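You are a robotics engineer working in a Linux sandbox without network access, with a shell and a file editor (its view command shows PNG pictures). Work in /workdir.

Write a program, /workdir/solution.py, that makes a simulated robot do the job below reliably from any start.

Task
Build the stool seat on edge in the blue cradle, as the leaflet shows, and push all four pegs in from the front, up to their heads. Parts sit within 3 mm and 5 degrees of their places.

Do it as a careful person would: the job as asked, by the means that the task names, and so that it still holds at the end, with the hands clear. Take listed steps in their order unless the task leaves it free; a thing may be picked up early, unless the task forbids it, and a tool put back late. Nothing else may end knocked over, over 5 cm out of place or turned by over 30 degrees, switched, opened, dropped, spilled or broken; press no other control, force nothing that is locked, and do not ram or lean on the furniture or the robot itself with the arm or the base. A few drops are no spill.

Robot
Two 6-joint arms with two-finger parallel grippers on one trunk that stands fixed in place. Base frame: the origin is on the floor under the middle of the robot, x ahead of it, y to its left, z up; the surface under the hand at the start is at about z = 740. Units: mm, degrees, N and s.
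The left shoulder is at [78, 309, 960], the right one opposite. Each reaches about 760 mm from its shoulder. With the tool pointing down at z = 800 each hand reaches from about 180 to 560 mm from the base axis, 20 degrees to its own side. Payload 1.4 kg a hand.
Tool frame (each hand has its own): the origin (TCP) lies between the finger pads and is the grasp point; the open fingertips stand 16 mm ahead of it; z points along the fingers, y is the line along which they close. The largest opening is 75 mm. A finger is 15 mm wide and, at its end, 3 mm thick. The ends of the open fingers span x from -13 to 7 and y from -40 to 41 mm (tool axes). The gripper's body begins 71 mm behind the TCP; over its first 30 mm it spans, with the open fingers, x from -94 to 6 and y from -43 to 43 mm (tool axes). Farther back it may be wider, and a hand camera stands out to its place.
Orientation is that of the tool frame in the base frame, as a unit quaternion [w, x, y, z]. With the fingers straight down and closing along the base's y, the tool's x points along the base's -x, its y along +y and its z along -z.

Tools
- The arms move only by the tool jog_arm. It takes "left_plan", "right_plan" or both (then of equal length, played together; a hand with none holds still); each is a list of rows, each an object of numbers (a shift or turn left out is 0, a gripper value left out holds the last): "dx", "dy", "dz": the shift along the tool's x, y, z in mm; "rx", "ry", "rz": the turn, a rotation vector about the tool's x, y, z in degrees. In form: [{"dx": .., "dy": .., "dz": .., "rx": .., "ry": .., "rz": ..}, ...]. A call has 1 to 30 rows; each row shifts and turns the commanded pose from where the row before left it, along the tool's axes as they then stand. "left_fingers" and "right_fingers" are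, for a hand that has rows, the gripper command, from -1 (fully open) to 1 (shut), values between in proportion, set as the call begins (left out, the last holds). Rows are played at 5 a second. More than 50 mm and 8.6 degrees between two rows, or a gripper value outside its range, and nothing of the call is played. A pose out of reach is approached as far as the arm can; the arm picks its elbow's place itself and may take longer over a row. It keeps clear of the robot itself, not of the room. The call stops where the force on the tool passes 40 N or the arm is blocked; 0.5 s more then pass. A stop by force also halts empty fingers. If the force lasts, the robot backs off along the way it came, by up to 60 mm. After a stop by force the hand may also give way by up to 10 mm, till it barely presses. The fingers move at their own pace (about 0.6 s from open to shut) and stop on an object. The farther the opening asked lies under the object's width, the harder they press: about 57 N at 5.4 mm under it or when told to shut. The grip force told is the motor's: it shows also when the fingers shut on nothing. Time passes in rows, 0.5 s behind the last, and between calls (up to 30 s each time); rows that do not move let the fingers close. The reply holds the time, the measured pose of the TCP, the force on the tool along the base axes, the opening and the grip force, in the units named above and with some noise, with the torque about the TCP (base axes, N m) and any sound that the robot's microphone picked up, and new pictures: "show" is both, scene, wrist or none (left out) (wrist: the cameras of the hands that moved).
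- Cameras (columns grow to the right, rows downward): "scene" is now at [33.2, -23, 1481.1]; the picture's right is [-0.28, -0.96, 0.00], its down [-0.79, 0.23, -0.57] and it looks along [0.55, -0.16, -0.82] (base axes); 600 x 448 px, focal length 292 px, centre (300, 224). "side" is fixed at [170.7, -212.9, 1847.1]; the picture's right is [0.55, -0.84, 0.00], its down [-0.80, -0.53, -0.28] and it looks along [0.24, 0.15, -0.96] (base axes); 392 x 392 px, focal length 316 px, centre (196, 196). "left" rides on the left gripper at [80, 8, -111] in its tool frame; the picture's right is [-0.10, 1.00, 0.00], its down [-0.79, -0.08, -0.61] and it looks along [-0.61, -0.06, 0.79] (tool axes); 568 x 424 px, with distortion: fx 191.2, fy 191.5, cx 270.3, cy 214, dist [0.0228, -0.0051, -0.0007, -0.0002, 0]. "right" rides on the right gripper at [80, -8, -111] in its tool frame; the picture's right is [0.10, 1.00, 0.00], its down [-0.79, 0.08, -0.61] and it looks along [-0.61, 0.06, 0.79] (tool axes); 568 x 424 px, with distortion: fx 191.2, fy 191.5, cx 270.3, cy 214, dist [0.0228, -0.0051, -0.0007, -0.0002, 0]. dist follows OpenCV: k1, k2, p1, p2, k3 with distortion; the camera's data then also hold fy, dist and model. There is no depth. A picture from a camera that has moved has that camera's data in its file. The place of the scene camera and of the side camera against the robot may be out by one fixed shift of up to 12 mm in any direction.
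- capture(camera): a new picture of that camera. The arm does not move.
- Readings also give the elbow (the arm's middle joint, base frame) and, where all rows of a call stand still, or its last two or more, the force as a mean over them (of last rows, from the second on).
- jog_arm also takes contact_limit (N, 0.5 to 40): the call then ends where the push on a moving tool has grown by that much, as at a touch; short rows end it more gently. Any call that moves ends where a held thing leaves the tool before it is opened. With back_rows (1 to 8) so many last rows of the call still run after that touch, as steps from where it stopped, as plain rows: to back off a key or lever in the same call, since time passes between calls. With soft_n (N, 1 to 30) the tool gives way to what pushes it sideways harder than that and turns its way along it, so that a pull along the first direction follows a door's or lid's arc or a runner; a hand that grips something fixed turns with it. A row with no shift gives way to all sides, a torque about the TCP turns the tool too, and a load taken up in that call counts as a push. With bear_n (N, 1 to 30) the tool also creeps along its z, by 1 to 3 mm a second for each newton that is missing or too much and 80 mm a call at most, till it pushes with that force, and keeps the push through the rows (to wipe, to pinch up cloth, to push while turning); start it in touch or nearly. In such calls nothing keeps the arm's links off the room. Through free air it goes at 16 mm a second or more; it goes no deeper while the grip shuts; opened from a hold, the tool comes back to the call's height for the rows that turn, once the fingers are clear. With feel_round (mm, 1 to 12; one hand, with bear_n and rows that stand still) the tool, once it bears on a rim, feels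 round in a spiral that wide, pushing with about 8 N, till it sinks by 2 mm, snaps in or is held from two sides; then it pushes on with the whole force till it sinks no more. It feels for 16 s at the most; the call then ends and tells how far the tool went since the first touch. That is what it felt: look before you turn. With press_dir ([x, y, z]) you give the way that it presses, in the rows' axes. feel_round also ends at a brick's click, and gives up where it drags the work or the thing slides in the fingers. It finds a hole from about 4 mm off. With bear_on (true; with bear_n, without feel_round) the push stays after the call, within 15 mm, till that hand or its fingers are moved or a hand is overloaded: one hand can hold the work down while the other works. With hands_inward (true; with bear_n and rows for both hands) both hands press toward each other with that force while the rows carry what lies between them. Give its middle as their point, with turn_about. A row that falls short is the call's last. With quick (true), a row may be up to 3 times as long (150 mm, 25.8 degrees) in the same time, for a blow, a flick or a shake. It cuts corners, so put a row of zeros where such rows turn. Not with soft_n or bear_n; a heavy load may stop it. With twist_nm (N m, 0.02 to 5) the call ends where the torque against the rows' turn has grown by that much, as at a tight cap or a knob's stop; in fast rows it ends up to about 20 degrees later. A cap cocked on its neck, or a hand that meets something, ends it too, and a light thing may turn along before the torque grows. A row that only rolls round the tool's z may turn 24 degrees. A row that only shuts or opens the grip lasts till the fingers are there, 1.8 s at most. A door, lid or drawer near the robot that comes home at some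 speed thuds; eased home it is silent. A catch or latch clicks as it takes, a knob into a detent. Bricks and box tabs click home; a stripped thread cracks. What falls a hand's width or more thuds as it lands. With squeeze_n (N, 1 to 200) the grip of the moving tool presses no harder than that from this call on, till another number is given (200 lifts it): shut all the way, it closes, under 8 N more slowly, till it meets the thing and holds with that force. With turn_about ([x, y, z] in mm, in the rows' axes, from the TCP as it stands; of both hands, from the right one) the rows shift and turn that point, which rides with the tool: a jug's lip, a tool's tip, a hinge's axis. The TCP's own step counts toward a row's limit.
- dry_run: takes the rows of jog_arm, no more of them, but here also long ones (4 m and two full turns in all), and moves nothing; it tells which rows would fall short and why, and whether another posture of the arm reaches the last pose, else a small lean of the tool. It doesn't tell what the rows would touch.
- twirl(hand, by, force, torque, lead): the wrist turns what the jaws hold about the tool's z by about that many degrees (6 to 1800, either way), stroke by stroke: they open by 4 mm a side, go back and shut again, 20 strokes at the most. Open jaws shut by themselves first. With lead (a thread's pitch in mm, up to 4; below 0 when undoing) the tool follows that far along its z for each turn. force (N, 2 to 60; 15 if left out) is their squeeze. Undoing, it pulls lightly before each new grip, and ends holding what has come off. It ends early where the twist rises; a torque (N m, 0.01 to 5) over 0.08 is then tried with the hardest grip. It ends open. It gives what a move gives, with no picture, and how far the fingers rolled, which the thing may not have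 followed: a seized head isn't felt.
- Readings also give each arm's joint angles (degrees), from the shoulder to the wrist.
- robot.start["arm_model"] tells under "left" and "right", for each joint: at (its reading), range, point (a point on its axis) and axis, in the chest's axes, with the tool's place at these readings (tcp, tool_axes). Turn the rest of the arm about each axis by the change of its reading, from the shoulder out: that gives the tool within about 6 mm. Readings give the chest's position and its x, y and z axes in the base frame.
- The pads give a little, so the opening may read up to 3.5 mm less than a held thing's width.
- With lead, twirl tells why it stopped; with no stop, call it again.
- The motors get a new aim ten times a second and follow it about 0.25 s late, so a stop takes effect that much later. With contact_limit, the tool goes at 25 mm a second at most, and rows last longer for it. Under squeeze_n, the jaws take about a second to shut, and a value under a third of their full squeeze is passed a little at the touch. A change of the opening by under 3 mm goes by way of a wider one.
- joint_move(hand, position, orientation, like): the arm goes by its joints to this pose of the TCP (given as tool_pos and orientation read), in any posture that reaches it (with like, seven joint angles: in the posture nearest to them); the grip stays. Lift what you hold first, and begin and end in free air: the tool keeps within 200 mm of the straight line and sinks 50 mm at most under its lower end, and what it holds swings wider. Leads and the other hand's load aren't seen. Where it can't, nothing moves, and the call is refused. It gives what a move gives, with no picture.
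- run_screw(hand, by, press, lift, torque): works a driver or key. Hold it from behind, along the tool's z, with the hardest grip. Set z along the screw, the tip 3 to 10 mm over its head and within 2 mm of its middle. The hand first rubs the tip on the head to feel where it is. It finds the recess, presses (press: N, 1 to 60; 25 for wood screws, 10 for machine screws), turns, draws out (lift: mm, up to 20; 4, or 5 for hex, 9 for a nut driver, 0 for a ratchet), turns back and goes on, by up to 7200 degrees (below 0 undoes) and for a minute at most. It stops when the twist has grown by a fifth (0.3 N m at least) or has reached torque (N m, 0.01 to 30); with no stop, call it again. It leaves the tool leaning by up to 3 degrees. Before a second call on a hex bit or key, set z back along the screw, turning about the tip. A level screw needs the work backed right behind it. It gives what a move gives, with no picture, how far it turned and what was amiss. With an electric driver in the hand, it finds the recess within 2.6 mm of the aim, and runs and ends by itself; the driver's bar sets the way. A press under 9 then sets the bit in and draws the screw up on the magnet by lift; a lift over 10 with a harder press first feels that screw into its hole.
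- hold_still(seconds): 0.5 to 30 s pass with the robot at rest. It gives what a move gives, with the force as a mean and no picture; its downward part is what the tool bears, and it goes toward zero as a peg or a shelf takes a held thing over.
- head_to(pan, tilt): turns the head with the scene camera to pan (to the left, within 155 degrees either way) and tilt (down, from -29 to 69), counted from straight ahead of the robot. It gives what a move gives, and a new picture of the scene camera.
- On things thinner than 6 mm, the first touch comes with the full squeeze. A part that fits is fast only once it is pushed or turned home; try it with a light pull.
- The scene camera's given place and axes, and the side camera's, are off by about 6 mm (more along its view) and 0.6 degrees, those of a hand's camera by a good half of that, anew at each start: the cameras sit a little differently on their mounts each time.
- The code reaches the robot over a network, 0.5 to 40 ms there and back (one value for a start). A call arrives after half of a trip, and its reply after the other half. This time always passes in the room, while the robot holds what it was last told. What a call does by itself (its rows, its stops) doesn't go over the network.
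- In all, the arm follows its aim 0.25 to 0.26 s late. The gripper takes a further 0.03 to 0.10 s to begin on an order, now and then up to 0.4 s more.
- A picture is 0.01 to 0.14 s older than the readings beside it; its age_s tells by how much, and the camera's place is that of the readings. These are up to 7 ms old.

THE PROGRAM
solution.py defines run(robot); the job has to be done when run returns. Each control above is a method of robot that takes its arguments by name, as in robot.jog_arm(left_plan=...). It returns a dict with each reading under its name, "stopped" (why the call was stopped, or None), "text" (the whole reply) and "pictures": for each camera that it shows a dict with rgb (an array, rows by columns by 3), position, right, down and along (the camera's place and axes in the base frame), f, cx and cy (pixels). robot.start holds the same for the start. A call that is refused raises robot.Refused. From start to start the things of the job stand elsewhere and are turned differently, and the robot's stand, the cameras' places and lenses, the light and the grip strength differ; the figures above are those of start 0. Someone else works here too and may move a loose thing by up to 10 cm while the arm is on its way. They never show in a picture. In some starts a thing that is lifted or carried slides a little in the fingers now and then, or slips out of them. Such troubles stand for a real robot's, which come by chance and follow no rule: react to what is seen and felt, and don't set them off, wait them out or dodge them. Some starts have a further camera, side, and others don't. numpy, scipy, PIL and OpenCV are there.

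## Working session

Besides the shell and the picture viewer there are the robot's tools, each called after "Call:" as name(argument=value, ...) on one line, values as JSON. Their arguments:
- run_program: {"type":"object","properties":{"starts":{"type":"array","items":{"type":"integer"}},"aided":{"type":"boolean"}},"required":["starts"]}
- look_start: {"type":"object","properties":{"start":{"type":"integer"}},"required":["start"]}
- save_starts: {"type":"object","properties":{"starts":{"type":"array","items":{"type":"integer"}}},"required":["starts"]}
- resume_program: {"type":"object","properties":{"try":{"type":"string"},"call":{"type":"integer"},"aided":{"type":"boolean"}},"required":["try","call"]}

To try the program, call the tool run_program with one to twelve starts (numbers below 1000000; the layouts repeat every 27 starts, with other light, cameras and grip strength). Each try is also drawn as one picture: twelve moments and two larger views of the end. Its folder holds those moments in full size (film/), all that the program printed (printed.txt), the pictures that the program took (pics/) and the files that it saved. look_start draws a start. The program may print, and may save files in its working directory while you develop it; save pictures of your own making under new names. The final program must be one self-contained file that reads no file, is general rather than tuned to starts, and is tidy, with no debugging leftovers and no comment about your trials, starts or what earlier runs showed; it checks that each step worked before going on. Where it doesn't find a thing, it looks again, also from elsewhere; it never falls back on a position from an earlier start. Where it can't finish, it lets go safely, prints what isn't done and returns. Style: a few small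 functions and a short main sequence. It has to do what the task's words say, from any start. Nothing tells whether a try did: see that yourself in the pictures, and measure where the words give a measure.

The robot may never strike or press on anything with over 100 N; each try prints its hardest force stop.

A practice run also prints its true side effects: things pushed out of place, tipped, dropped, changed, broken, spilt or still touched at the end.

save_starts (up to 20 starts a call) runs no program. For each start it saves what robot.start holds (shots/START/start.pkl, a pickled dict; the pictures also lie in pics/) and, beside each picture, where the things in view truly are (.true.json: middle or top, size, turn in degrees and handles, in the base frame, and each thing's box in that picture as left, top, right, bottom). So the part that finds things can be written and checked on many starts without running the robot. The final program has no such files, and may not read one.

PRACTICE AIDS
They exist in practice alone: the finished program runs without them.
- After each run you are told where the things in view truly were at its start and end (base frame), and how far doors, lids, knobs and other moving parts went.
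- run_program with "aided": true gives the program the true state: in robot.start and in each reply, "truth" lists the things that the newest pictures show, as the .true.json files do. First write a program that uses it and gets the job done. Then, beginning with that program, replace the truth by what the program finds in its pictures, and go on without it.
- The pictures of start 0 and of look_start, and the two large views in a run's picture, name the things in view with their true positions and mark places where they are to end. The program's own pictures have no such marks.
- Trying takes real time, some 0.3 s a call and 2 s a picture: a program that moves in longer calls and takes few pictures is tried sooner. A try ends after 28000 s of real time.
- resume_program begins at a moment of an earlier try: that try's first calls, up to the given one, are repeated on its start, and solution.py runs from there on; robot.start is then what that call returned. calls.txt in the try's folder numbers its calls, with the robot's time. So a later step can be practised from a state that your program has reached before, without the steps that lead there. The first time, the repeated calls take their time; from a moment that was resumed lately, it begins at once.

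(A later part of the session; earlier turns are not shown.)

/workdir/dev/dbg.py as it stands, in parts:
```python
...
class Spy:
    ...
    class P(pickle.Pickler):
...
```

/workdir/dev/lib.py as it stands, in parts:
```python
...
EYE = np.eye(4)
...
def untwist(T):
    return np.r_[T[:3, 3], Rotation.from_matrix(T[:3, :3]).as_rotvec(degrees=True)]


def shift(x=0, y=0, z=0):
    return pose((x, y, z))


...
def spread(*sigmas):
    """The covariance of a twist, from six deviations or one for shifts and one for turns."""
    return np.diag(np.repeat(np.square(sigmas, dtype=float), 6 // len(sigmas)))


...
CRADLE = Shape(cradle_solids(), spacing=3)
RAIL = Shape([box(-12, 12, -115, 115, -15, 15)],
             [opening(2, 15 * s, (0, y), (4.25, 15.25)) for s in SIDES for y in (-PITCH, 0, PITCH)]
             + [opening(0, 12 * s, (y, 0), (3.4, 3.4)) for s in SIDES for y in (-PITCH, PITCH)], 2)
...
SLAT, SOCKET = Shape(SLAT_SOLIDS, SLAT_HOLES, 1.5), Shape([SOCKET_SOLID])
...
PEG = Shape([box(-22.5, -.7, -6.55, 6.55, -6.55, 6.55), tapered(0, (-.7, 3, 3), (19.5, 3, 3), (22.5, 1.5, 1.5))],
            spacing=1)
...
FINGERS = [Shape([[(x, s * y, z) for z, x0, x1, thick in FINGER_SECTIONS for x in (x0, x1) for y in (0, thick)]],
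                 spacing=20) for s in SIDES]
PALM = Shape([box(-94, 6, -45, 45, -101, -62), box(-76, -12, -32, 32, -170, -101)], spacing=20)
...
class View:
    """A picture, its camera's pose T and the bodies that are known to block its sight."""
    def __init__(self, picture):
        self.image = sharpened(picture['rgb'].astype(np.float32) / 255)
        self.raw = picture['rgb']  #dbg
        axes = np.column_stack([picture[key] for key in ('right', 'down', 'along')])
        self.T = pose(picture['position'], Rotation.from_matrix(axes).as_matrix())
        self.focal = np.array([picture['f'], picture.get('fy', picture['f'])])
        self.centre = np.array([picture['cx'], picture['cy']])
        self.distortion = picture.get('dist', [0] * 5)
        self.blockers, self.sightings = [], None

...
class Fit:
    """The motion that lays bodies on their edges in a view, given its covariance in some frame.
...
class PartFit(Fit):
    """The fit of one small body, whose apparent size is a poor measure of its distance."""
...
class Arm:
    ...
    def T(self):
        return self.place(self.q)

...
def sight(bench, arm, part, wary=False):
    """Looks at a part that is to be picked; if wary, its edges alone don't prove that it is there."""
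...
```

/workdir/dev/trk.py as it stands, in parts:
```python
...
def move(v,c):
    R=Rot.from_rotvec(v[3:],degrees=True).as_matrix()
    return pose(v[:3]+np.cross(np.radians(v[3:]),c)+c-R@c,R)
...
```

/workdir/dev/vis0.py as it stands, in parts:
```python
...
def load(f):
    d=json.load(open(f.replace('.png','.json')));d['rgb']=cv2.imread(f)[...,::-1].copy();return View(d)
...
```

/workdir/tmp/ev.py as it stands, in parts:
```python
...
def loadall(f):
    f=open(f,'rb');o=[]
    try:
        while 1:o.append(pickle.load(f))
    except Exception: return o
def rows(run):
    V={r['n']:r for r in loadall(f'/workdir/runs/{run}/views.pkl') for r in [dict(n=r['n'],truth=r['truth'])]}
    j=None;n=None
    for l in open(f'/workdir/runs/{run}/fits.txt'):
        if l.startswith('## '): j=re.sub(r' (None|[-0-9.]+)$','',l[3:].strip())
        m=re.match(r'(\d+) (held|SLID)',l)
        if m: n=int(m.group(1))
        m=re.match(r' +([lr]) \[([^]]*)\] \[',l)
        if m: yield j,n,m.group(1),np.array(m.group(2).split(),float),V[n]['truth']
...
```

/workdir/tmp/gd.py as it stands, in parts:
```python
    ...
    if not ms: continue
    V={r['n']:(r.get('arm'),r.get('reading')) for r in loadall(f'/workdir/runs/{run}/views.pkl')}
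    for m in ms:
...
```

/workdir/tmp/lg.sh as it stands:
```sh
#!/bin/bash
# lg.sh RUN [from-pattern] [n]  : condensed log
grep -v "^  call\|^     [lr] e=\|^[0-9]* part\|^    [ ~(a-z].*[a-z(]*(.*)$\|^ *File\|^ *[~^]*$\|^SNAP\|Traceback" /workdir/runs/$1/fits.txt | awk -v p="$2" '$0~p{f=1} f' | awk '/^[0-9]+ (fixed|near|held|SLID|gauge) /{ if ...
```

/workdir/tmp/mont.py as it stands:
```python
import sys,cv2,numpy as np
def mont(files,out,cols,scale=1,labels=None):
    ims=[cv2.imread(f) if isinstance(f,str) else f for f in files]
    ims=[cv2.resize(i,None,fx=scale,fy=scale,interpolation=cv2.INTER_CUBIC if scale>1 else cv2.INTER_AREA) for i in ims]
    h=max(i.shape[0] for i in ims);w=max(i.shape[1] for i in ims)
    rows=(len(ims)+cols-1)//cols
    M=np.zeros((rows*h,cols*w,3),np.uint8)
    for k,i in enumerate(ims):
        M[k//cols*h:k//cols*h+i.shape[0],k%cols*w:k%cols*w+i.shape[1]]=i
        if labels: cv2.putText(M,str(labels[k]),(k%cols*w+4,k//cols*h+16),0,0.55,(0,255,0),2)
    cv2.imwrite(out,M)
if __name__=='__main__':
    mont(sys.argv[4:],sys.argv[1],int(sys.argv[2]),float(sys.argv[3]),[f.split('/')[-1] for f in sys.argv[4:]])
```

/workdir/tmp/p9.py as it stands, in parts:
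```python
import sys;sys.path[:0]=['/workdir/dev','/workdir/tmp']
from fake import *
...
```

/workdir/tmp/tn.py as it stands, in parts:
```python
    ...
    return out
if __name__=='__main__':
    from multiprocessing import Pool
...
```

```bash
cd /workdir; tmp/lg.sh 043_start72 "## top rail" 90 250 | grep " | [lr] \[\|pick\|effort\|taken" | head -50
```

```text
 |## top rail None |pick 4.7 right [ 525.56 -297.85 764.17] [ -0. -20. 5. -116.4 116.4 20.53]69 f0.69/726 |sight True 0.72 [ 525.4 -298.05 765.41] [0.8 0.26 1.14 0.96 0.21 0.05]
72 f0.63/595 h0.85/241 |picked [ 0.7 0.2 -0.8 0.2 0. -0. ] |effort inf 4.4
77 f0.76/107 h0.83/70 |taken [-1.2 -0.3 2.5 -0.2 0.1 -0.5] |effort 0 False
78 h0.70/70 | l [-8.2 0.5 50.9 1.1 -0.3 0.5] [52.6 8.9] sway [ 7.1 -0.8 -3. 0.8]
79 h0.83/224 | r [-7.2 2.3 55.3 0.4 -0.6 1.1] [55.9 8.7] sway [ 0.1 0. 0. -0. ]
80 h0.68/64 | l [ 0.3 -1.4 22.1 1.1 0.5 -0.1] [23.8 1.1] sway [ 6.2 -0.9 0.8 0.9]
81 h0.85/186 | r [-0.4 -0.3 30. 0.3 0. -0.1] [30.5 0.6] sway [ 0. -0.1 -0. -0. ]
82 h0.67/70 | l [ 1. 0.2 17.5 0.3 -1.8 0.1] [17.9 1.6] sway [ 7.2 -2. 5. 1.4]
83 h0.81/173 | r [-0.6 -1.2 29.8 -0.7 -1.9 0.6] [30.9 1.4] sway [ 0.9 -0.1 0.1 0.1] | push 30.9 1 aside 1.4 [0. 0. 0.] slat[-11 69 144]1 rail[ -6 -2 268]179
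84 h0.68/70 | l [ 0.4 0.8 28. 1.3 1.2 -1.8] [29.9 2.9] sway [ 8. -2. -3. 0.6]
85 h0.84/198 | r [ 3.7 2. 32.5 0.4 0.9 -0.2] [33.1 3.8] sway [-0.1 -0.2 0.1 -0.1]
86 h0.70/70 | l [-1.6 -1.3 28.7 0.5 0.4 -0.5] [29.5 2.5] sway [ 5.8 -1.3 -1. 0.6]
87 h0.83/200 | r [-1.7 0. 34.4 -0. 0.2 -0.3] [34.4 2.2] sway [-0.1 0.1 -0. -0. ]
88 h0.74/70 | l [-1.6 0.1 19.3 0.5 -1.9 -0.5] [20. 1.9] sway [ 7.2 -3. 3. 1.4]
89 h0.87/168 | r [ 1.5 0.5 29.6 -0.5 -1.5 0.3] [30.3 2.4] sway [ 0.1 -0.1 0.1 -0. ] | push 30.3 1 aside 2.4 [0. 0. 0.] slat[-11 69 144]0 rail[ -7 -3 268]179
90 h0.70/70 | l [-4. -3.9 28.3 0.4 0.4 -2.2] [28.8 7.4] sway [ 8.2 1.8 -0.4 0.3]
91 h0.81/201 | r [-1.5 0.2 34. 0.3 0.2 -0.8] [34.5 2.7] sway [-0.1 -0.1 0. -0.1]
92 h0.71/70 | l [-0.1 -0.5 28.7 0.3 0.4 -0.3] [29.1 0.7] sway [ 5.8 -1.8 0.7 0.5]
93 h0.84/188 | r [ 2.4 0.8 36.6 -0.3 0.1 0.9] [37.1 3.7] sway [-0.2 -0.1 0.1 -0.1]
94 h0.75/64 | l [-4.6 0.2 26.6 1.3 -0.5 -1.6] [28.6 6.9] sway [ 6.3 -3.8 0.8 1.1]
95 h0.86/191 | r [-1.7 -0.2 34.9 0.3 -0.6 -0.9] [35.3 2.8] sway [-0.1 -0.1 -0.1 -0.1]
96 h0.74/70 | l [ 5.6 -3.3 21.9 0.1 0.4 -2. ] [22. 8.5] sway None
97 S0.88/176 | r [ 4.8 -0.3 29.8 -0.5 -0.6 0.4] [30.6 5.6] sway [-0.2 -0.4 0.1 -0.2] | push 30.6 1 aside 5.6 [1.6 0. 0. ] slat[-11 69 144]0 rail[ -7 -4 268]179
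98 h0.71/70 | l [-6.1 -1.9 27.2 1.1 -0.1 -2.3] [28.9 9.5] sway [ 7. -1.3 1.9 0.5]
99 h0.84/193 | r [-2.3 0.3 35.8 0.4 -0.3 -0.7] [36.4 3.3] sway [-0.2 -0.2 -0.1 -0.1]
100 h0.71/70 | l [-4.6 -3.2 26.9 1.1 0.5 -1.8] [28.5 7.5] sway [ 7.2 -0.8 2.3 0.7]
101 h0.82/192 | r [-1.1 -0.9 36.1 0.1 0. -0.2] [36.3 1.4] sway [-0.1 -0.2 -0.2 -0.1]
102 h0.71/70 | l [-8.2 -3.5 25.3 0.4 -1.8 -2.5] [25.9 11.6] sway [11.3 -0.2 -2.5 1.8]
103 h0.80/195 | r [-3.8 -0.3 31.2 -0.8 -2.4 -0.3] [32.4 3.6] sway [ 3.1 -0.8 -0.1 0.8] | push 32.4 1 aside 3.6 [-1.6 0. 0. ] slat[-10 68 144]1 rail[ -8 -4 270]178
104 h0.69/67 | l [ 0.9 -2.2 29.1 0.8 1.5 -0.4] [30.3 2. ] sway [ 6.8 -1.7 -1.1 1. ]
105 h0.84/194 | r [ 5. -0.5 35.6 -0.2 1.2 1.2] [35.8 6.6] sway [ 0.2 -0.2 -0.1 0. ]
106 S0.77/70 | l [-5.8 -5.5 39. -3.4 -0.1 -3.3] [44.1 10.7] sway [ 7.9 2.5 -2.8 0.2]
107 h0.80/204 | r [-1.6 0.1 35.3 0.2 -0. -1. ] [35.7 3.2] sway [ 0.4 -0.3 -0.1 0. ]
108 h0.74/70 | l [-3.9 -2.1 37.4 -4.3 -0.2 -2. ] [43.9 6.9] sway [ 7.1 -1.1 1.4 0.5]
109 h0.84/189 | r [ 1.8 0.3 36.6 -0.3 0.4 1. ] [37.1 3.3] sway [ 0.2 -0.3 0.1 -0. ]
110 h0.79/70 | l [-5. -2.1 41.7 -4.1 -0.7 -2.4] [47.9 8.5] sway [ 5.6 -1. -4.1 0.6]
111 h0.82/203 | r [-2. -0.1 35.3 0.1 -0.2 -0.7] [35.4 3. ] sway [ 0.4 -0.4 -0.1 0.1]
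112 h0.73/70 | l [-4.1 -1.5 31.7 -4.8 -2.3 -2.1] [39. 6.9] sway [ 7.8 -1.3 -0.2 1.4]
113 S0.87/174 | r [ 2.5 0.9 29.5 -0.6 -1.2 0.9] [30.4 4.2] sway [ 1.7 -0.6 0. 0.3] | push 30.4 1 aside 4.2 [0. 1.6 0. ] slat[-11 69 144]1 rail[ -5 -3 268]179
114 h0.81/70 | l [-5.9 -0.6 39. -4.1 -0.7 -2.9] [45.3 10.2] sway [ 6.6 -2.8 -1.1 0.8]
115 h0.82/198 | r [-2. -0.3 34.4 0.2 -0.2 -0.9] [34.8 3.4] sway [ 0.5 -0.4 0. 0. ]
116 h0.76/70 | l [-4.3 1. 38.4 -4.7 -0.4 -2.6] [45.5 8.2] sway [ 6.8 -3.7 2.5 0.9]
117 h0.76/192 | r [-1.8 -0.5 36.1 0.1 0.1 -0.7] [36.3 2.8] sway [ 0.5 -0.4 -0.1 0. ]
```

```bash
cd /workdir; python3 tmp/mont.py tmp/m.png 2 0.65 runs/043_start72/ov/0{80,81,82,83}.jpg;  tmp/lg.sh 043_start72 "## top rail" 24 150 | tail -17; grep -A40 "^78 fixed" runs/043_start72/fits.txt | grep " e=\|fixed\|near" | cut -c1-170
```

```text
77 f0.76/107 h0.83/70 |taken [-1.2 -0.3 2.5 -0.2 0.1 -0.5] |effort 0 False
78 f0.29/222 n0.65/127
79 f0.74/722 n0.75/570
78 h0.70/70 | l [-8.2 0.5 50.9 1.1 -0.3 0.5] [52.6 8.9] sway [ 7.1 -0.8 -3. 0.8]
79 h0.83/224 | r [-7.2 2.3 55.3 0.4 -0.6 1.1] [55.9 8.7] sway [ 0.1 0. 0. -0. ]
80 f0.34/323 n0.57/175
81 f0.74/693 n0.76/541
80 h0.68/64 | l [ 0.3 -1.4 22.1 1.1 0.5 -0.1] [23.8 1.1] sway [ 6.2 -0.9 0.8 0.9]
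81 h0.85/186 | r [-0.4 -0.3 30. 0.3 0. -0.1] [30.5 0.6] sway [ 0. -0.1 -0. -0. ]
82 f0.35/320 n0.54/173
83 f0.70/705 n0.78/541
82 h0.67/70 | l [ 1. 0.2 17.5 0.3 -1.8 0.1] [17.9 1.6] sway [ 7.2 -2. 5. 1.4]
83 h0.81/173 | r [-0.6 -1.2 29.8 -0.7 -1.9 0.6] [30.9 1.4] sway [ 0.9 -0.1 0.1 0.1] | push 30.9 1 aside 1.4 [0. 0. 0.] slat[-11 69 144]1 rail[ -6 -2 2
84 f0.34/326 n0.51/222
85 f0.73/709 n0.79/552
84 h0.68/70 | l [ 0.4 0.8 28. 1.3 1.2 -1.8] [29.9 2.9] sway [ 8. -2. -3. 0.6]

78 fixed q0.29 w222 [-0.8  0.8 -0.3 -0.2 -0.1  0.3]
78 near q0.65 w127 [ 2.5  8.3  2.2  0.8 -0.2 -0.5]
79 fixed q0.74 w722 [ 0.7  0.1  1.7  0.3 -0.3  0.1]
79 near q0.75 w570 [ 0.   0.   0.1  0.  -0.  -0. ]
     l e=[-0.02  0.42  0.36 -0.41  0.2   0.27] side=[ 1 -1  1 -1  1 -1] run=[0.8 0.8 5.1 4.5 0.8 1.7] -> [ 0.6  0.3 -5.4]
80 fixed q0.34 w323 [-1.  -0.7 -0.9 -0.3  0.   0.5]
80 near q0.57 w175 [-0.9  7.6  0.5  1.3 -0.2 -0.3]
81 fixed q0.74 w693 [ 0.1 -0.  -0.   0.  -0.1 -0. ]
81 near q0.76 w541 [-0.  -0.1  0.  -0.  -0.  -0. ]
     l e=[-0.15 -0.89  0.41 -1.16 -0.19  0.17] side=[ 1 -1  1 -1  1 -1] run=[0.8 1.1 7.9 7.  0.8 0.8] -> [2.2 0.2 6.9]
82 fixed q0.35 w320 [-0.2  0.2  0.8  0.   0.   0.5]
82 near q0.54 w173 [-4.5  9.  -0.4  1.6 -0.6 -0.7]
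83 fixed q0.70 w705 [-0.   0.   0.1  0.  -0.   0. ]
83 near q0.78 w541 [-0.3  0.3  0.8  0.2 -0.   0.1]
     l e=[ 0.15 -0.08  0.64 -0.53  0.43  0.26] side=[ 1 -1  1 -1  1 -1] run=[0.8 0.9 5.6 4.7 0.8 0.8] -> [-0.5 -0.4 -3. ]
84 fixed q0.34 w326 [-0.2  0.6  0.4 -0.1 -0.2  0.4]
84 near q0.51 w222 [ 1.8  8.1  2.9  0.1 -0.2 -0.6]
85 fixed q0.73 w709 [ 0.  -0.  -0.1  0.  -0.  -0. ]
```

View /workdir/tmp/m.png

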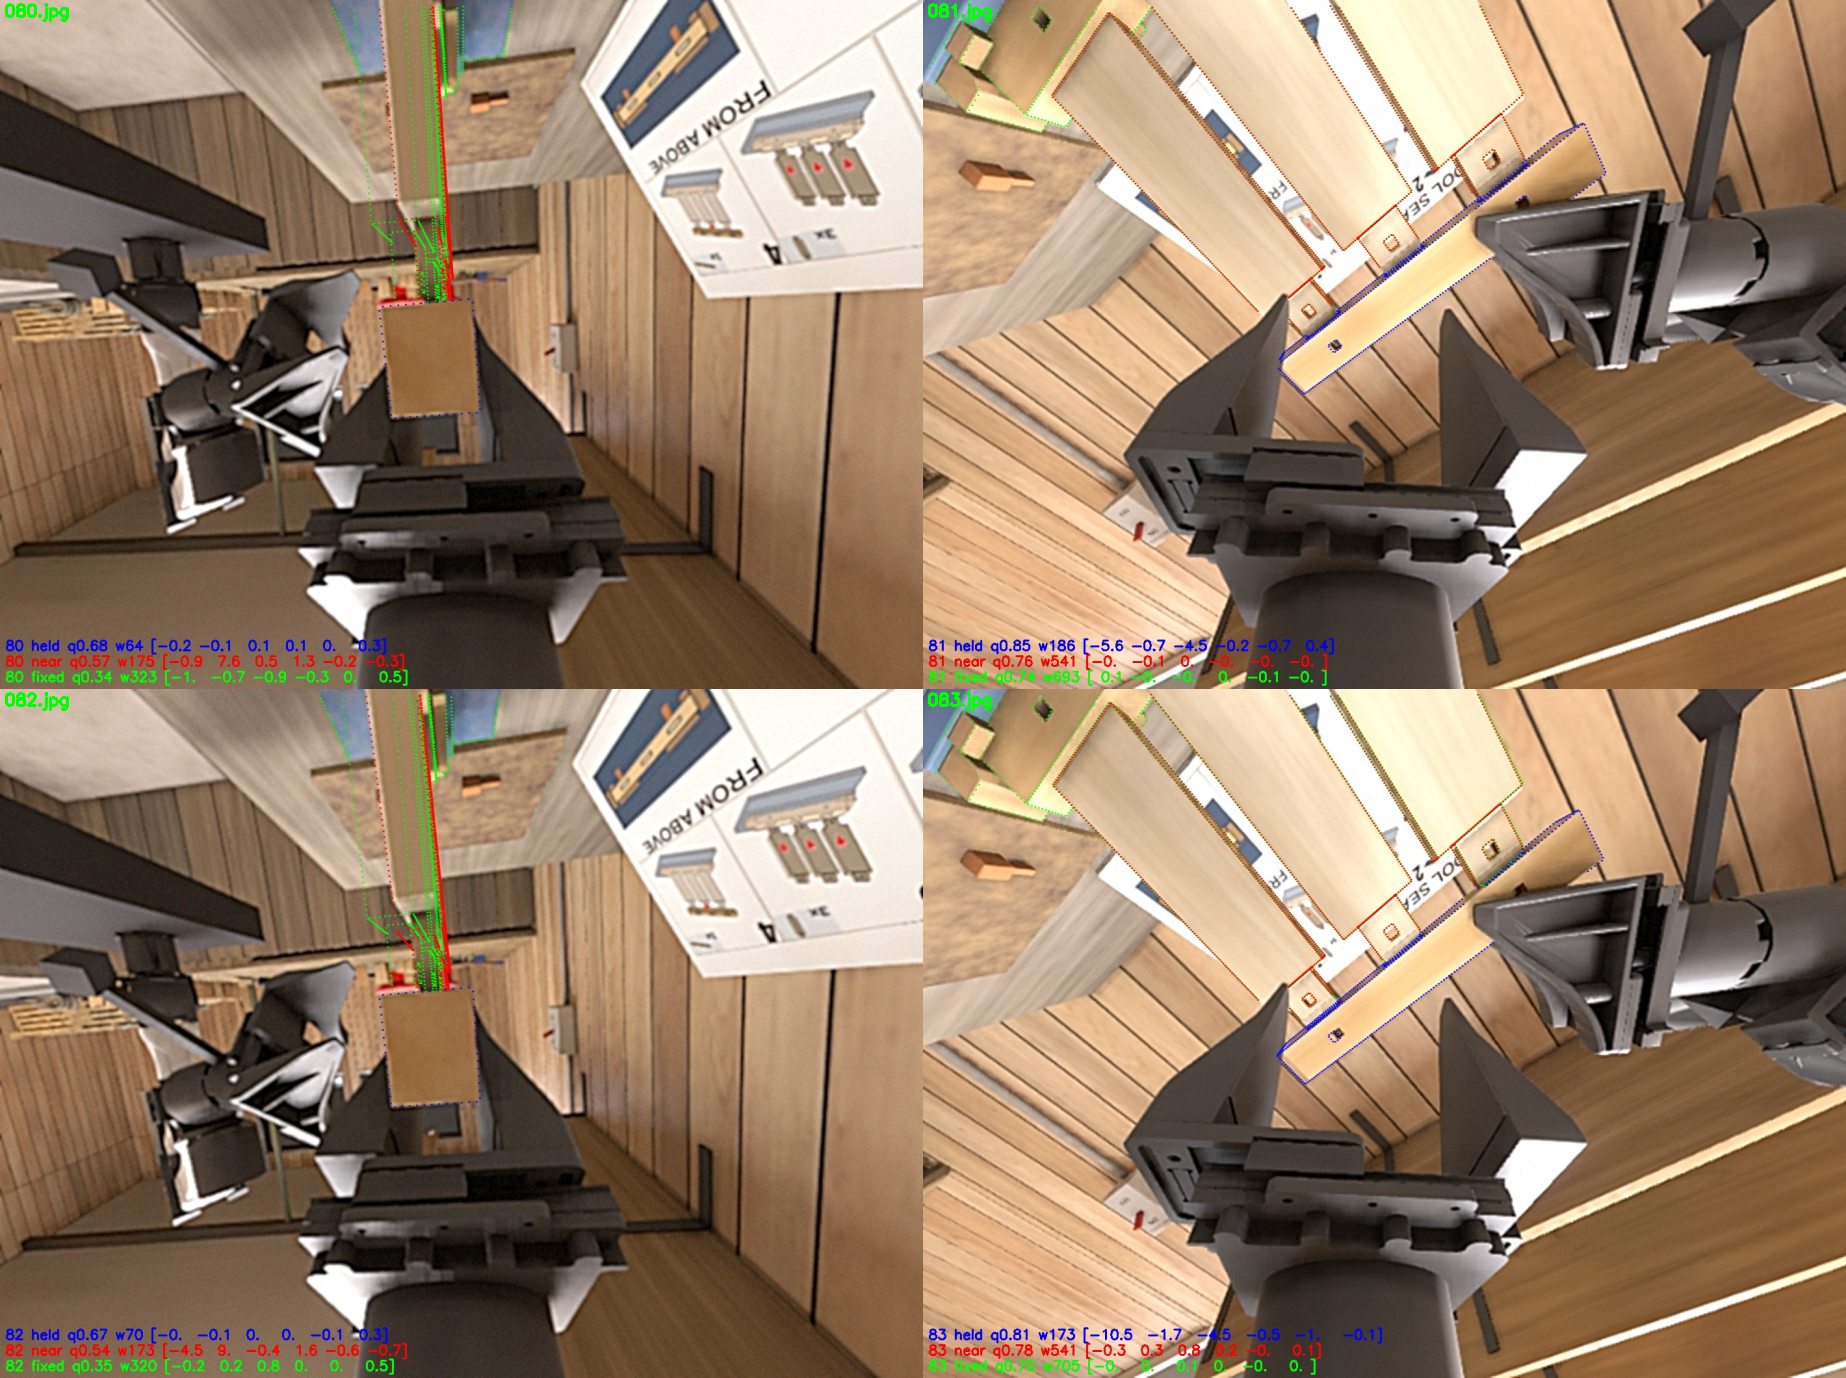

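```bash
cd /workdir/tmp; export OMP_NUM_THREADS=1 OPENBLAS_NUM_THREADS=1; wc -l sv_?.txt; cat > top.py <<'E'
import sys,re,glob,pickle;sys.path[:0]=['/workdir/dev','/workdir/tmp']
from lib import *
np.set_printoptions(suppress=True,precision=1,linewidth=200,sign=' ',floatmode='fixed')
SH=dict(RAIL=RAIL,SLAT=SLAT,PEG=PEG,CRADLE=CRADLE,SOCKET=SOCKET,PALM=PALM,F0=FINGERS[0],F1=FINGERS[1])
B=lambda L,M=EYE:[(SH[n],M@T) for n,T in L]
def pairs(run):
    import os
    f=f'/workdir/tmp/top_{run}.pkl'
    if os.path.exists(f): return pickle.load(open(f,'rb'))
    j=None;N=[]
    for l in open(f'/workdir/runs/{run}/fits.txt'):
        if l.startswith('## '): j=l
        m=re.match(r'(\d+) near',l)
        if m and j.startswith('## top rail None'): N.append(int(m.group(1)))
    R={};f_=open(f'/workdir/runs/{run}/views.pkl','rb')
    try:
        while 1:
            r=pickle.load(f_)
            if r['n'] in N: R.setdefault(r['n'],{})[r['what'].replace('SLID','held')]=r
    except EOFError: pass
    out=[(R[n],R[n+1]) for n in N if n+1 in N and R[n]['fixed']['load'] and 'held' in R[n] and 'held' in R[n+1] and not R[n+1]['fixed']['load']][:14]
    pickle.dump(out,open(f,'wb'));return out
def mkview(d,k):
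    r=d[k];T=r['T'];v=View(dict(rgb=cv2.imdecode(d['fixed']['jpg'],1),position=T[:3,3],right=T[:3,0],down=T[:3,1],along=T[:3,2],f=r['focal'][0],fy=r['focal'][1],cx=r['centre'][0],cy=r['centre'][1],dist=r['dist']));v.blockers=B(r['blockers']);return v
def truth(d):
    t=d['fixed']['truth'];S=np.array([c for k,c,_,_ in t if 'slat' in k]);R=[(np.array(c),y) for k,c,y,_ in t if 'rail' in k and c[2]>950]
    return np.r_[R[0][0]-S.mean(0)-(0,0,95),(R[0][1])%180-90] if len(S)==3 and R else None
def rel(S,R):
    u=untwist(inv(S@shift(z=95))@R);return u
def job(run):
    out=[run];E=[]
    for own,w in pairs(run):
        t=truth(w)
        if t is None: continue
        vw=mkview(w,'near');slats=B(w['near']['bodies']);S=slats[1][1];M=w['near']['T']@inv(w['held']['T'])
        R0=M@w['held']['bodies'][0][1];others=B(w['held']['others'],M)
        f=PartFit(vw,RAIL,R0,R0,spread(4,4,4,1.5,.8,1.5),others,400)
        r1=rel(S,f.T);sight=(inv(S)@vw.T)[:3,3]-(0,0,95+r1[2]-15)
        vo=mkview(own,'held');P=own['held']['bodies'][0][1];M2=P@inv(f.T)
        d=np.r_[(inv(f.T)@vw.T)[:3,3],0,0,0];d*=3/norm(d)
        g=Fit(vo,[(s,M2@T) for s,T in slats],P,f.cov+np.outer(d,d)+spread(.5,.3),[(RAIL,P)]+[(s,M2@T) for s,T in others if s is not SLAT])
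        r2=rel(g.move@M2@S,P)
        lean=np.radians(untwist(inv(w['fixed']['bodies'][0][1])@S)[4])*95
        t=t-(lean,0,0,0)
        e1,e2=(np.r_[r[:3],r[5]]-t for r in (r1,r2));E.append((e1,e2))
        out.append(f"  {w['near']['n']} true {t} cam {sight.round().astype(int)} w q{f.quality:.2f} {e1} roll {r1[4]:.1f}| own q{g.quality:.2f} {e2} roll {r2[4]:.1f}")
    return '\n'.join(out[:9]),E
if __name__=='__main__':
    A=[]
    for d in sorted(glob.glob('/workdir/runs/043*')):
        s,E=job(d.split('/')[-1]);print(s,flush=True);A+=E
    print(np.sqrt(np.mean(np.square(A),0)))
E
python3 top.py
```

```text
   96 sv_a.txt
   75 sv_b.txt
  171 total
043_start72
  79 true [-5.9  2.0 54.0  1.0] cam [-214   -3  -59] w q0.84 [-1.1  0.3  1.4  0.1] roll -0.6| own q0.59 [-1.7  0.4  0.4  0.2] roll -0.7
  81 true [  2.0   0.0  29.0   0.0] cam [-215   -3  -34] w q0.86 [-2.4 -0.1  1.0 -0.3] roll 0.1| own q0.58 [-1.9  0.0  0.7  0.3] roll 0.4
  83 true [  3.5   1.0  29.0   1.0] cam [-216   -4  -35] w q0.86 [-1.0  0.1  1.4 -0.3] roll -1.5| own q0.59 [-2.2  0.4  1.1 -0.2] roll -1.6
  85 true [  4.1   1.0  31.0   0.0] cam [-215   -3  -37] w q0.84 [-0.1  0.9  1.5  0.0] roll 0.9| own q0.55 [-3.3  0.7  0.5  0.3] roll 0.6
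  87 true [  0.0   0.0  34.0   0.0] cam [-216   -3  -39] w q0.83 [-1.7  0.1  0.4 -0.3] roll 0.3| own q0.61 [-1.4 -0.1  0.2 -0.5] roll 0.4
  89 true [  2.7   0.0  29.0   0.0] cam [-216   -4  -34] w q0.87 [-0.1  0.6  0.8  0.3] roll -1.2| own q0.58 [-1.3  0.5  0.8  0.7] roll -1.1
  91 true [  1.1   1.0  33.0   0.0] cam [-216   -4  -38] w q0.84 [-0.6 -0.0  1.5  0.0] roll 0.3| own q0.53 [-1.6  0.8  1.4  0.1] roll 0.1
  93 true [  2.1   0.0  36.0   1.0] cam [-216   -4  -41] w q0.84 [ 0.6  0.7  0.7 -0.0] roll 0.2| own q0.62 [-0.2  0.7 -0.2 -0.1] roll 0.3
043_start73
  84 true [-4.5  7.7 45.0  1.0] cam [-218   -9  -42] w q0.80 [-1.0  0.7  0.1 -0.7] roll -0.2| own q0.61 [-1.6  0.3  0.5 -0.2] roll 0.1
  86 true [  1.8   0.7  36.0   1.0] cam [-219   -9  -33] w q0.83 [-0.4  0.7 -0.2 -1.4] roll -0.1| own q0.58 [-2.7  1.2 -1.5 -1.3] roll 1.0
  88 true [  0.2   0.3  19.0   1.0] cam [-221   -9  -19] w q0.82 [ 0.1  0.1  0.2 -1.3] roll -0.1| own q0.72 [-1.1  0.3  0.0 -1.3] roll 0.9
  90 true [-0.0  0.0 13.0  1.0] cam [-222   -8  -14] w q0.78 [ 0.4  0.4 -0.6 -0.9] roll 0.2| own q0.74 [-0.0  0.2 -0.1 -0.6] roll -0.3
043_start74
  81 true [-13.1  -3.7  40.0   0.0] cam [-210  -40  -39] w q0.82 [ 0.9  0.3  0.4  0.7] roll 1.0| own q0.00 [ 0.9  0.3  0.4  0.7] roll 1.0
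  83 true [-2.9 -0.7 31.0  0.0] cam [-210  -40  -29] w q0.76 [-0.2  0.1  0.1 -0.4] roll 0.2| own q0.00 [-0.2  0.1  0.1 -0.4] roll 0.2
  85 true [-5.8 -1.7 30.0  0.0] cam [-211  -41  -28] w q0.76 [-0.3 -0.3 -0.4 -0.1] roll -2.0| own q0.00 [-0.3 -0.3 -0.4 -0.1] roll -2.0
  87 true [-4.2  0.3 32.0  0.0] cam [-210  -42  -30] w q0.76 [-0.1 -0.2  0.1  0.3] roll 0.4| own q0.00 [-0.1 -0.2  0.1  0.3] roll 0.4
  89 true [-2.7 -1.7 30.0  0.0] cam [-212  -42  -27] w q0.75 [-0.3 -0.5 -0.1 -0.4] roll -1.8| own q0.00 [-0.3 -0.5 -0.1 -0.4] roll -1.8
  91 true [-4.3 -2.7 32.0  0.0] cam [-210  -44  -29] w q0.76 [-0.7  0.2 -0.3 -0.3] roll -0.3| own q0.00 [-0.7  0.2 -0.3 -0.3] roll -0.3
  93 true [-2.8 -1.7 29.0 -1.0] cam [-212  -43  -27] w q0.76 [-0.6 -0.1  0.8  0.2] roll -1.8| own q0.00 [-0.6 -0.1  0.8  0.2] roll -1.8
  95 true [-1.4  0.3 32.0  0.0] cam [-210  -45  -29] w q0.76 [ 0.2 -0.1  0.3  0.5] roll 0.1| own q0.00 [ 0.2 -0.1  0.3  0.5] roll 0.1
043_start75
  89 true [-4.8  5.3 47.0  1.0] cam [-217  -29  -52] w q0.81 [ 0.7  1.0  0.3 -1.0] roll 0.5| own q0.72 [ 0.2  0.5  0.4 -0.2] roll 0.7
  91 true [-0.5 -0.7 34.0  0.0] cam [-217  -28  -39] w q0.79 [ 0.5  0.6  1.2 -0.2] roll -0.0| own q0.65 [ 0.1 -0.5  1.6  0.3] roll 0.8
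  93 true [-0.1 -0.7 29.0  1.0] cam [-218  -28  -34] w q0.77 [-0.2  0.9  0.6 -0.8] roll -1.7| own q0.64 [-1.7 -0.0  0.7 -0.1] roll -1.5
  95 true [-0.3 -0.7 28.0  0.0] cam [-222  -27  -38] w q0.80 [-0.5  1.0  1.1 -0.6] roll -2.6| own q0.61 [-2.9 -0.9  0.8  0.0] roll -2.5
  97 true [ 5.0 -1.7 32.0  0.0] cam [-217  -24  -36] w q0.80 [ 0.7  0.8  1.1 -1.1] roll 1.7| own q0.56 [ 0.3  0.4  1.7 -0.1] roll 2.1
  99 true [  2.0   1.3  35.0   1.0] cam [-217  -24  -39] w q0.79 [ 0.2  0.4  1.1 -0.9] roll -0.3| own q0.65 [-0.1 -0.6  1.8  0.0] roll -0.1
  101 true [ 0.0 -0.7 36.0  0.0] cam [-217  -23  -39] w q0.79 [-0.1  1.1  1.0 -0.7] roll -0.5| own q0.57 [-0.7  0.5  1.7  0.1] roll 0.1
  103 true [ 0.3 -1.7 29.0  1.0] cam [-218  -23  -32] w q0.79 [-0.0  1.7  0.3 -1.4] roll -1.2| own q0.47 [-3.4  1.0  0.0 -1.5] roll -0.7
043_start76
  79 true [-4.9  4.0 51.0  0.0] cam [-218   -4  -21] w q0.83 [ 0.1  0.2 -0.3 -0.1] roll 0.3| own q0.63 [ 1.2  0.2 -0.4  0.6] roll 0.6
  81 true [  1.1   1.0  38.0   0.0] cam [-218   -4   -9] w q0.76 [-6.4 -2.4 -0.4 -1.3] roll -1.1| own q0.64 [-2.1 -2.6  0.1 -0.9] roll -1.1
  83 true [  5.1   3.0  37.0   1.0] cam [-218   -5   -9] w q0.81 [-0.1 -0.3 -0.0  0.3] roll 1.8| own q0.56 [ 0.0  0.4 -0.1 -0.1] roll 1.1
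  85 true [-0.0  0.0 35.0  0.0] cam [-218   -5   -9] w q0.83 [ 0.5 -0.5  0.8  0.3] roll -1.8| own q0.64 [ 1.4 -1.2  0.8  0.7] roll -1.0
  87 true [  0.3   0.0  19.0   0.0] cam [-217   -6    8] w q0.83 [-3.0 -1.9 -0.1  0.1] roll 2.1| own q0.63 [ 0.5 -2.3  0.4  0.3] roll 2.1
  89 true [-0.5  0.0 12.0  0.0] cam [-219   -6   13] w q0.82 [-4.0 -3.1 -0.4  0.8] roll 0.5| own q0.61 [ 1.2 -2.7 -0.4  0.3] roll 0.2
043_start77
  97 true [-9.0 -4.0 49.0  0.0] cam [-228    3  -53] w q0.84 [ 0.2 -0.4  1.2  0.1] roll -0.1| own q0.00 [ 0.2 -0.4  1.2  0.1] roll -0.1
  99 true [-5.1 -3.0 35.0  0.0] cam [-228    1  -38] w q0.83 [ 0.9 -0.4  1.0  0.2] roll -0.3| own q0.00 [ 0.9 -0.4  1.0  0.2] roll -0.3
  101 true [-3.1 -4.0 31.0 -1.0] cam [-228    0  -34] w q0.83 [-0.1 -0.5  1.5  0.3] roll -0.2| own q0.00 [-0.1 -0.5  1.5  0.3] roll -0.2
  103 true [-3.2  1.0 34.0  0.0] cam [-228    0  -35] w q0.82 [ 0.1  0.0  1.1 -0.2] roll 0.1| own q0.00 [ 0.1  0.0  1.1 -0.2] roll 0.1
  105 true [-4.4 -1.0 30.0  0.0] cam [-229    1  -32] w q0.82 [-0.6 -0.5  1.4  0.4] roll -1.8| own q0.00 [-0.6 -0.5  1.4  0.4] roll -1.8
  107 true [-3.8 -3.0 35.0  0.0] cam [-228   -2  -34] w q0.82 [ 0.3  0.2  1.1 -0.0] roll 0.5| own q0.00 [ 0.3  0.2  1.1 -0.0] roll 0.5
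  109 true [-3.3  0.0 34.0  0.0] cam [-228   -2  -31] w q0.83 [ 0.5 -0.2  0.6 -0.3] roll 0.1| own q0.00 [ 0.5 -0.2  0.6 -0.3] roll 0.1
  111 true [-4.3 -1.3 31.0  0.0] cam [-230    0  -30] w q0.82 [-0.5  0.1  0.2 -0.2] roll -2.0| own q0.00 [-0.5  0.1  0.2 -0.2] roll -2.0
043_start78
  79 true [-4.0  6.0 52.0  1.0] cam [-225   -1  -43] w q0.82 [ 1.3  0.4 -0.1 -0.1] roll 1.5| own q0.66 [ 0.3  0.2  0.2  0.1] roll 0.8
  81 true [  0.8   1.0  34.0   0.0] cam [-225   -1  -24] w q0.84 [-0.5 -0.1 -0.7  0.2] roll 0.3| own q0.57 [-0.6 -0.0 -0.5 -0.5] roll -0.1
  83 true [  0.5   0.0  17.0   0.0] cam [-226   -1   -9] w q0.84 [ 0.6  0.2 -0.5 -0.6] roll 1.0| own q0.63 [-1.6 -0.1 -0.5 -0.8] roll -0.3
  85 true [ 0.2  0.0  6.0  0.0] cam [-227   -1    2] w q0.78 [-1.1  0.6 -0.6  0.6] roll -0.3| own q0.56 [-0.2  0.0 -0.5  0.8] roll -1.4
043_start90
  78 true [-4.8  2.7 43.0  1.0] cam [-212   -8  -34] w q0.83 [ 0.1 -0.4  0.7 -0.3] roll 0.7| own q0.64 [-0.1  0.5 -0.0 -0.4] roll 0.9
  80 true [-2.2  0.7 30.0  0.0] cam [-212   -8  -20] w q0.85 [-0.3  0.2 -0.3  0.0] roll 0.8| own q0.68 [-0.2  0.8 -0.1  0.4] roll 0.8
  82 true [-2.3  0.7 30.0  1.0] cam [-212   -7  -20] w q0.86 [ 0.3 -0.3  0.2 -1.0] roll 0.8| own q0.70 [ 0.2  0.3 -0.3 -0.6] roll 1.0
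  84 true [-2.2  0.7 29.0  1.0] cam [-212   -7  -19] w q0.85 [ 0.7  0.3  0.6 -0.8] roll 1.1| own q0.65 [ 0.9  0.7  0.2 -0.5] roll 1.2
  86 true [-0.6 -1.7 31.7 -1.0] cam [-211   -6  -21] w q0.80 [-1.0 -0.4  0.4 -0.2] roll -0.5| own q0.59 [-0.4 -0.5  0.2  0.1] roll -1.0
  88 true [-2.2  0.7 29.0  0.0] cam [-211   -6  -17] w q0.83 [-0.1 -0.1  0.2 -0.5] roll 0.8| own q0.60 [-0.5  0.3 -0.7 -0.4] roll 0.8
  90 true [-1.3 -0.3 32.0  0.0] cam [-211   -5  -21] w q0.85 [ 0.8  0.3  0.5  0.0] roll 0.5| own q0.62 [ 0.9  0.4  0.2  0.3] roll 0.7
  92 true [-0.5  0.0 18.0  0.0] cam [-210   -4   -6] w q0.75 [ 0.6 -0.2  0.7  0.0] roll 1.2| own q0.71 [-0.2 -0.6  0.5  0.2] roll 0.2
[[ 1.2  0.7  0.7  0.6]
 [ 1.3  0.8  0.7  0.5]]
```

```bash
cd /workdir/tmp; export OMP_NUM_THREADS=1 OPENBLAS_NUM_THREADS=1; cat > js.py <<'E'
import sys,glob,numpy as np
from ev import loadall
np.set_printoptions(suppress=True,precision=2,linewidth=200,sign=' ',floatmode='fixed')
for b in sys.argv[1:]:
    R=[r for f in sorted(glob.glob(f'/workdir/runs/{b}*/joints.pkl')) for r in loadall(f)]
    for name,S in (('travel',[r for r in R if r['free'] and r['run'].max()>25]),('settle',[r for r in R if r['free'] and r['run'].max()<12 and r['run'].min()>.7]),('top',[r for r in R if r['free'] and r['run'].max()<12 and r['run'].min()>.7 and r['load'] and r['T'][2,3]>990 and abs(r['T'][1,2])>.7])):
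        e=np.array([r['e'] for r in S]);s=np.array([r['side'] for r in S]);w=np.array([r['T'][:3,:3]@(r['J']@r['e'])[:3] for r in S])
        print(b,name,len(S),'rms',np.sqrt((e**2).mean(0)),'along',(e*s).mean(0),'mean',e.mean(0),'xyz mean',w.mean(0),'sd',w.std(0))
        if name=='top':
            for sd in(-1,1): print('    J2 side',sd,(s[:,1]==sd).sum(),e[s[:,1]==sd].mean(0),w[s[:,1]==sd].mean(0))
E
python3 js.py 042 043
```

```text
042 travel 633 rms [ 0.26  0.45  0.59  0.50  0.43  0.35] along [ 0.00  0.13  0.00  0.04 -0.02  0.00] mean [-0.04  0.05  0.16 -0.06 -0.06 -0.08] xyz mean [-0.10 -0.02 -1.13] sd [ 2.00  1.88  3.12]
042 settle 257 rms [ 0.15  0.31  0.38  0.43  0.25  0.23] along [-0.01 -0.07 -0.01 -0.01  0.03  0.02] mean [-0.01  0.02  0.01 -0.04 -0.03 -0.04] xyz mean [ 0.23  0.11 -0.11] sd [ 1.49  1.27  2.67]
042 top 25 rms [ 0.12  0.62  0.61  0.60  0.26  0.34] along [-0.03 -0.46 -0.14 -0.03  0.02  0.01] mean [ 0.01  0.46 -0.14  0.03 -0.02 -0.09] xyz mean [ 0.53 -0.40 -3.26] sd [ 0.80  0.93  3.56]
    J2 side -1 25 [ 0.01  0.46 -0.14  0.03 -0.02 -0.09] [ 0.53 -0.40 -3.26]
    J2 side 1 0 [ nan  nan  nan  nan  nan  nan] [ nan  nan  nan]
043 travel 548 rms [ 0.21  0.36  0.61  0.52  0.29  0.30] along [-0.00  0.02  0.04  0.02  0.00  0.01] mean [-0.01  0.04  0.01 -0.00 -0.04 -0.03] xyz mean [ 0.10  0.10 -0.40] sd [ 2.03  1.56  2.60]
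043 settle 301 rms [ 0.14  0.25  0.54  0.93  0.21  0.22] along [-0.01 -0.04  0.08  0.12  0.02 -0.01] mean [-0.04 -0.00  0.10 -0.17 -0.02 -0.03] xyz mean [ 0.52  0.14 -0.37] sd [ 2.68  1.25  2.06]
043 top 102 rms [ 0.15  0.30  0.81  1.50  0.23  0.29] along [-0.02 -0.07  0.23  0.42  0.03 -0.04] mean [-0.06  0.06  0.23 -0.42  0.03 -0.06] xyz mean [ 1.27  0.38 -1.26] sd [ 4.14  1.38  2.62]
    J2 side -1 99 [-0.06  0.07  0.23 -0.43  0.03 -0.06] [ 1.30  0.38 -1.32]
    J2 side 1 3 [ 0.01 -0.10 -0.04  0.06  0.16 -0.10] [ 0.14  0.21  0.65]/workdir/tmp/js.py:10: RuntimeWarning: Mean of empty slice.
  for sd in(-1,1): print('    J2 side',sd,(s[:,1]==sd).sum(),e[s[:,1]==sd].mean(0),w[s[:,1]==sd].mean(0))
numpy/_core/_methods.py:136: RuntimeWarning: invalid value encountered in divide
  ret = um.true_divide(
```

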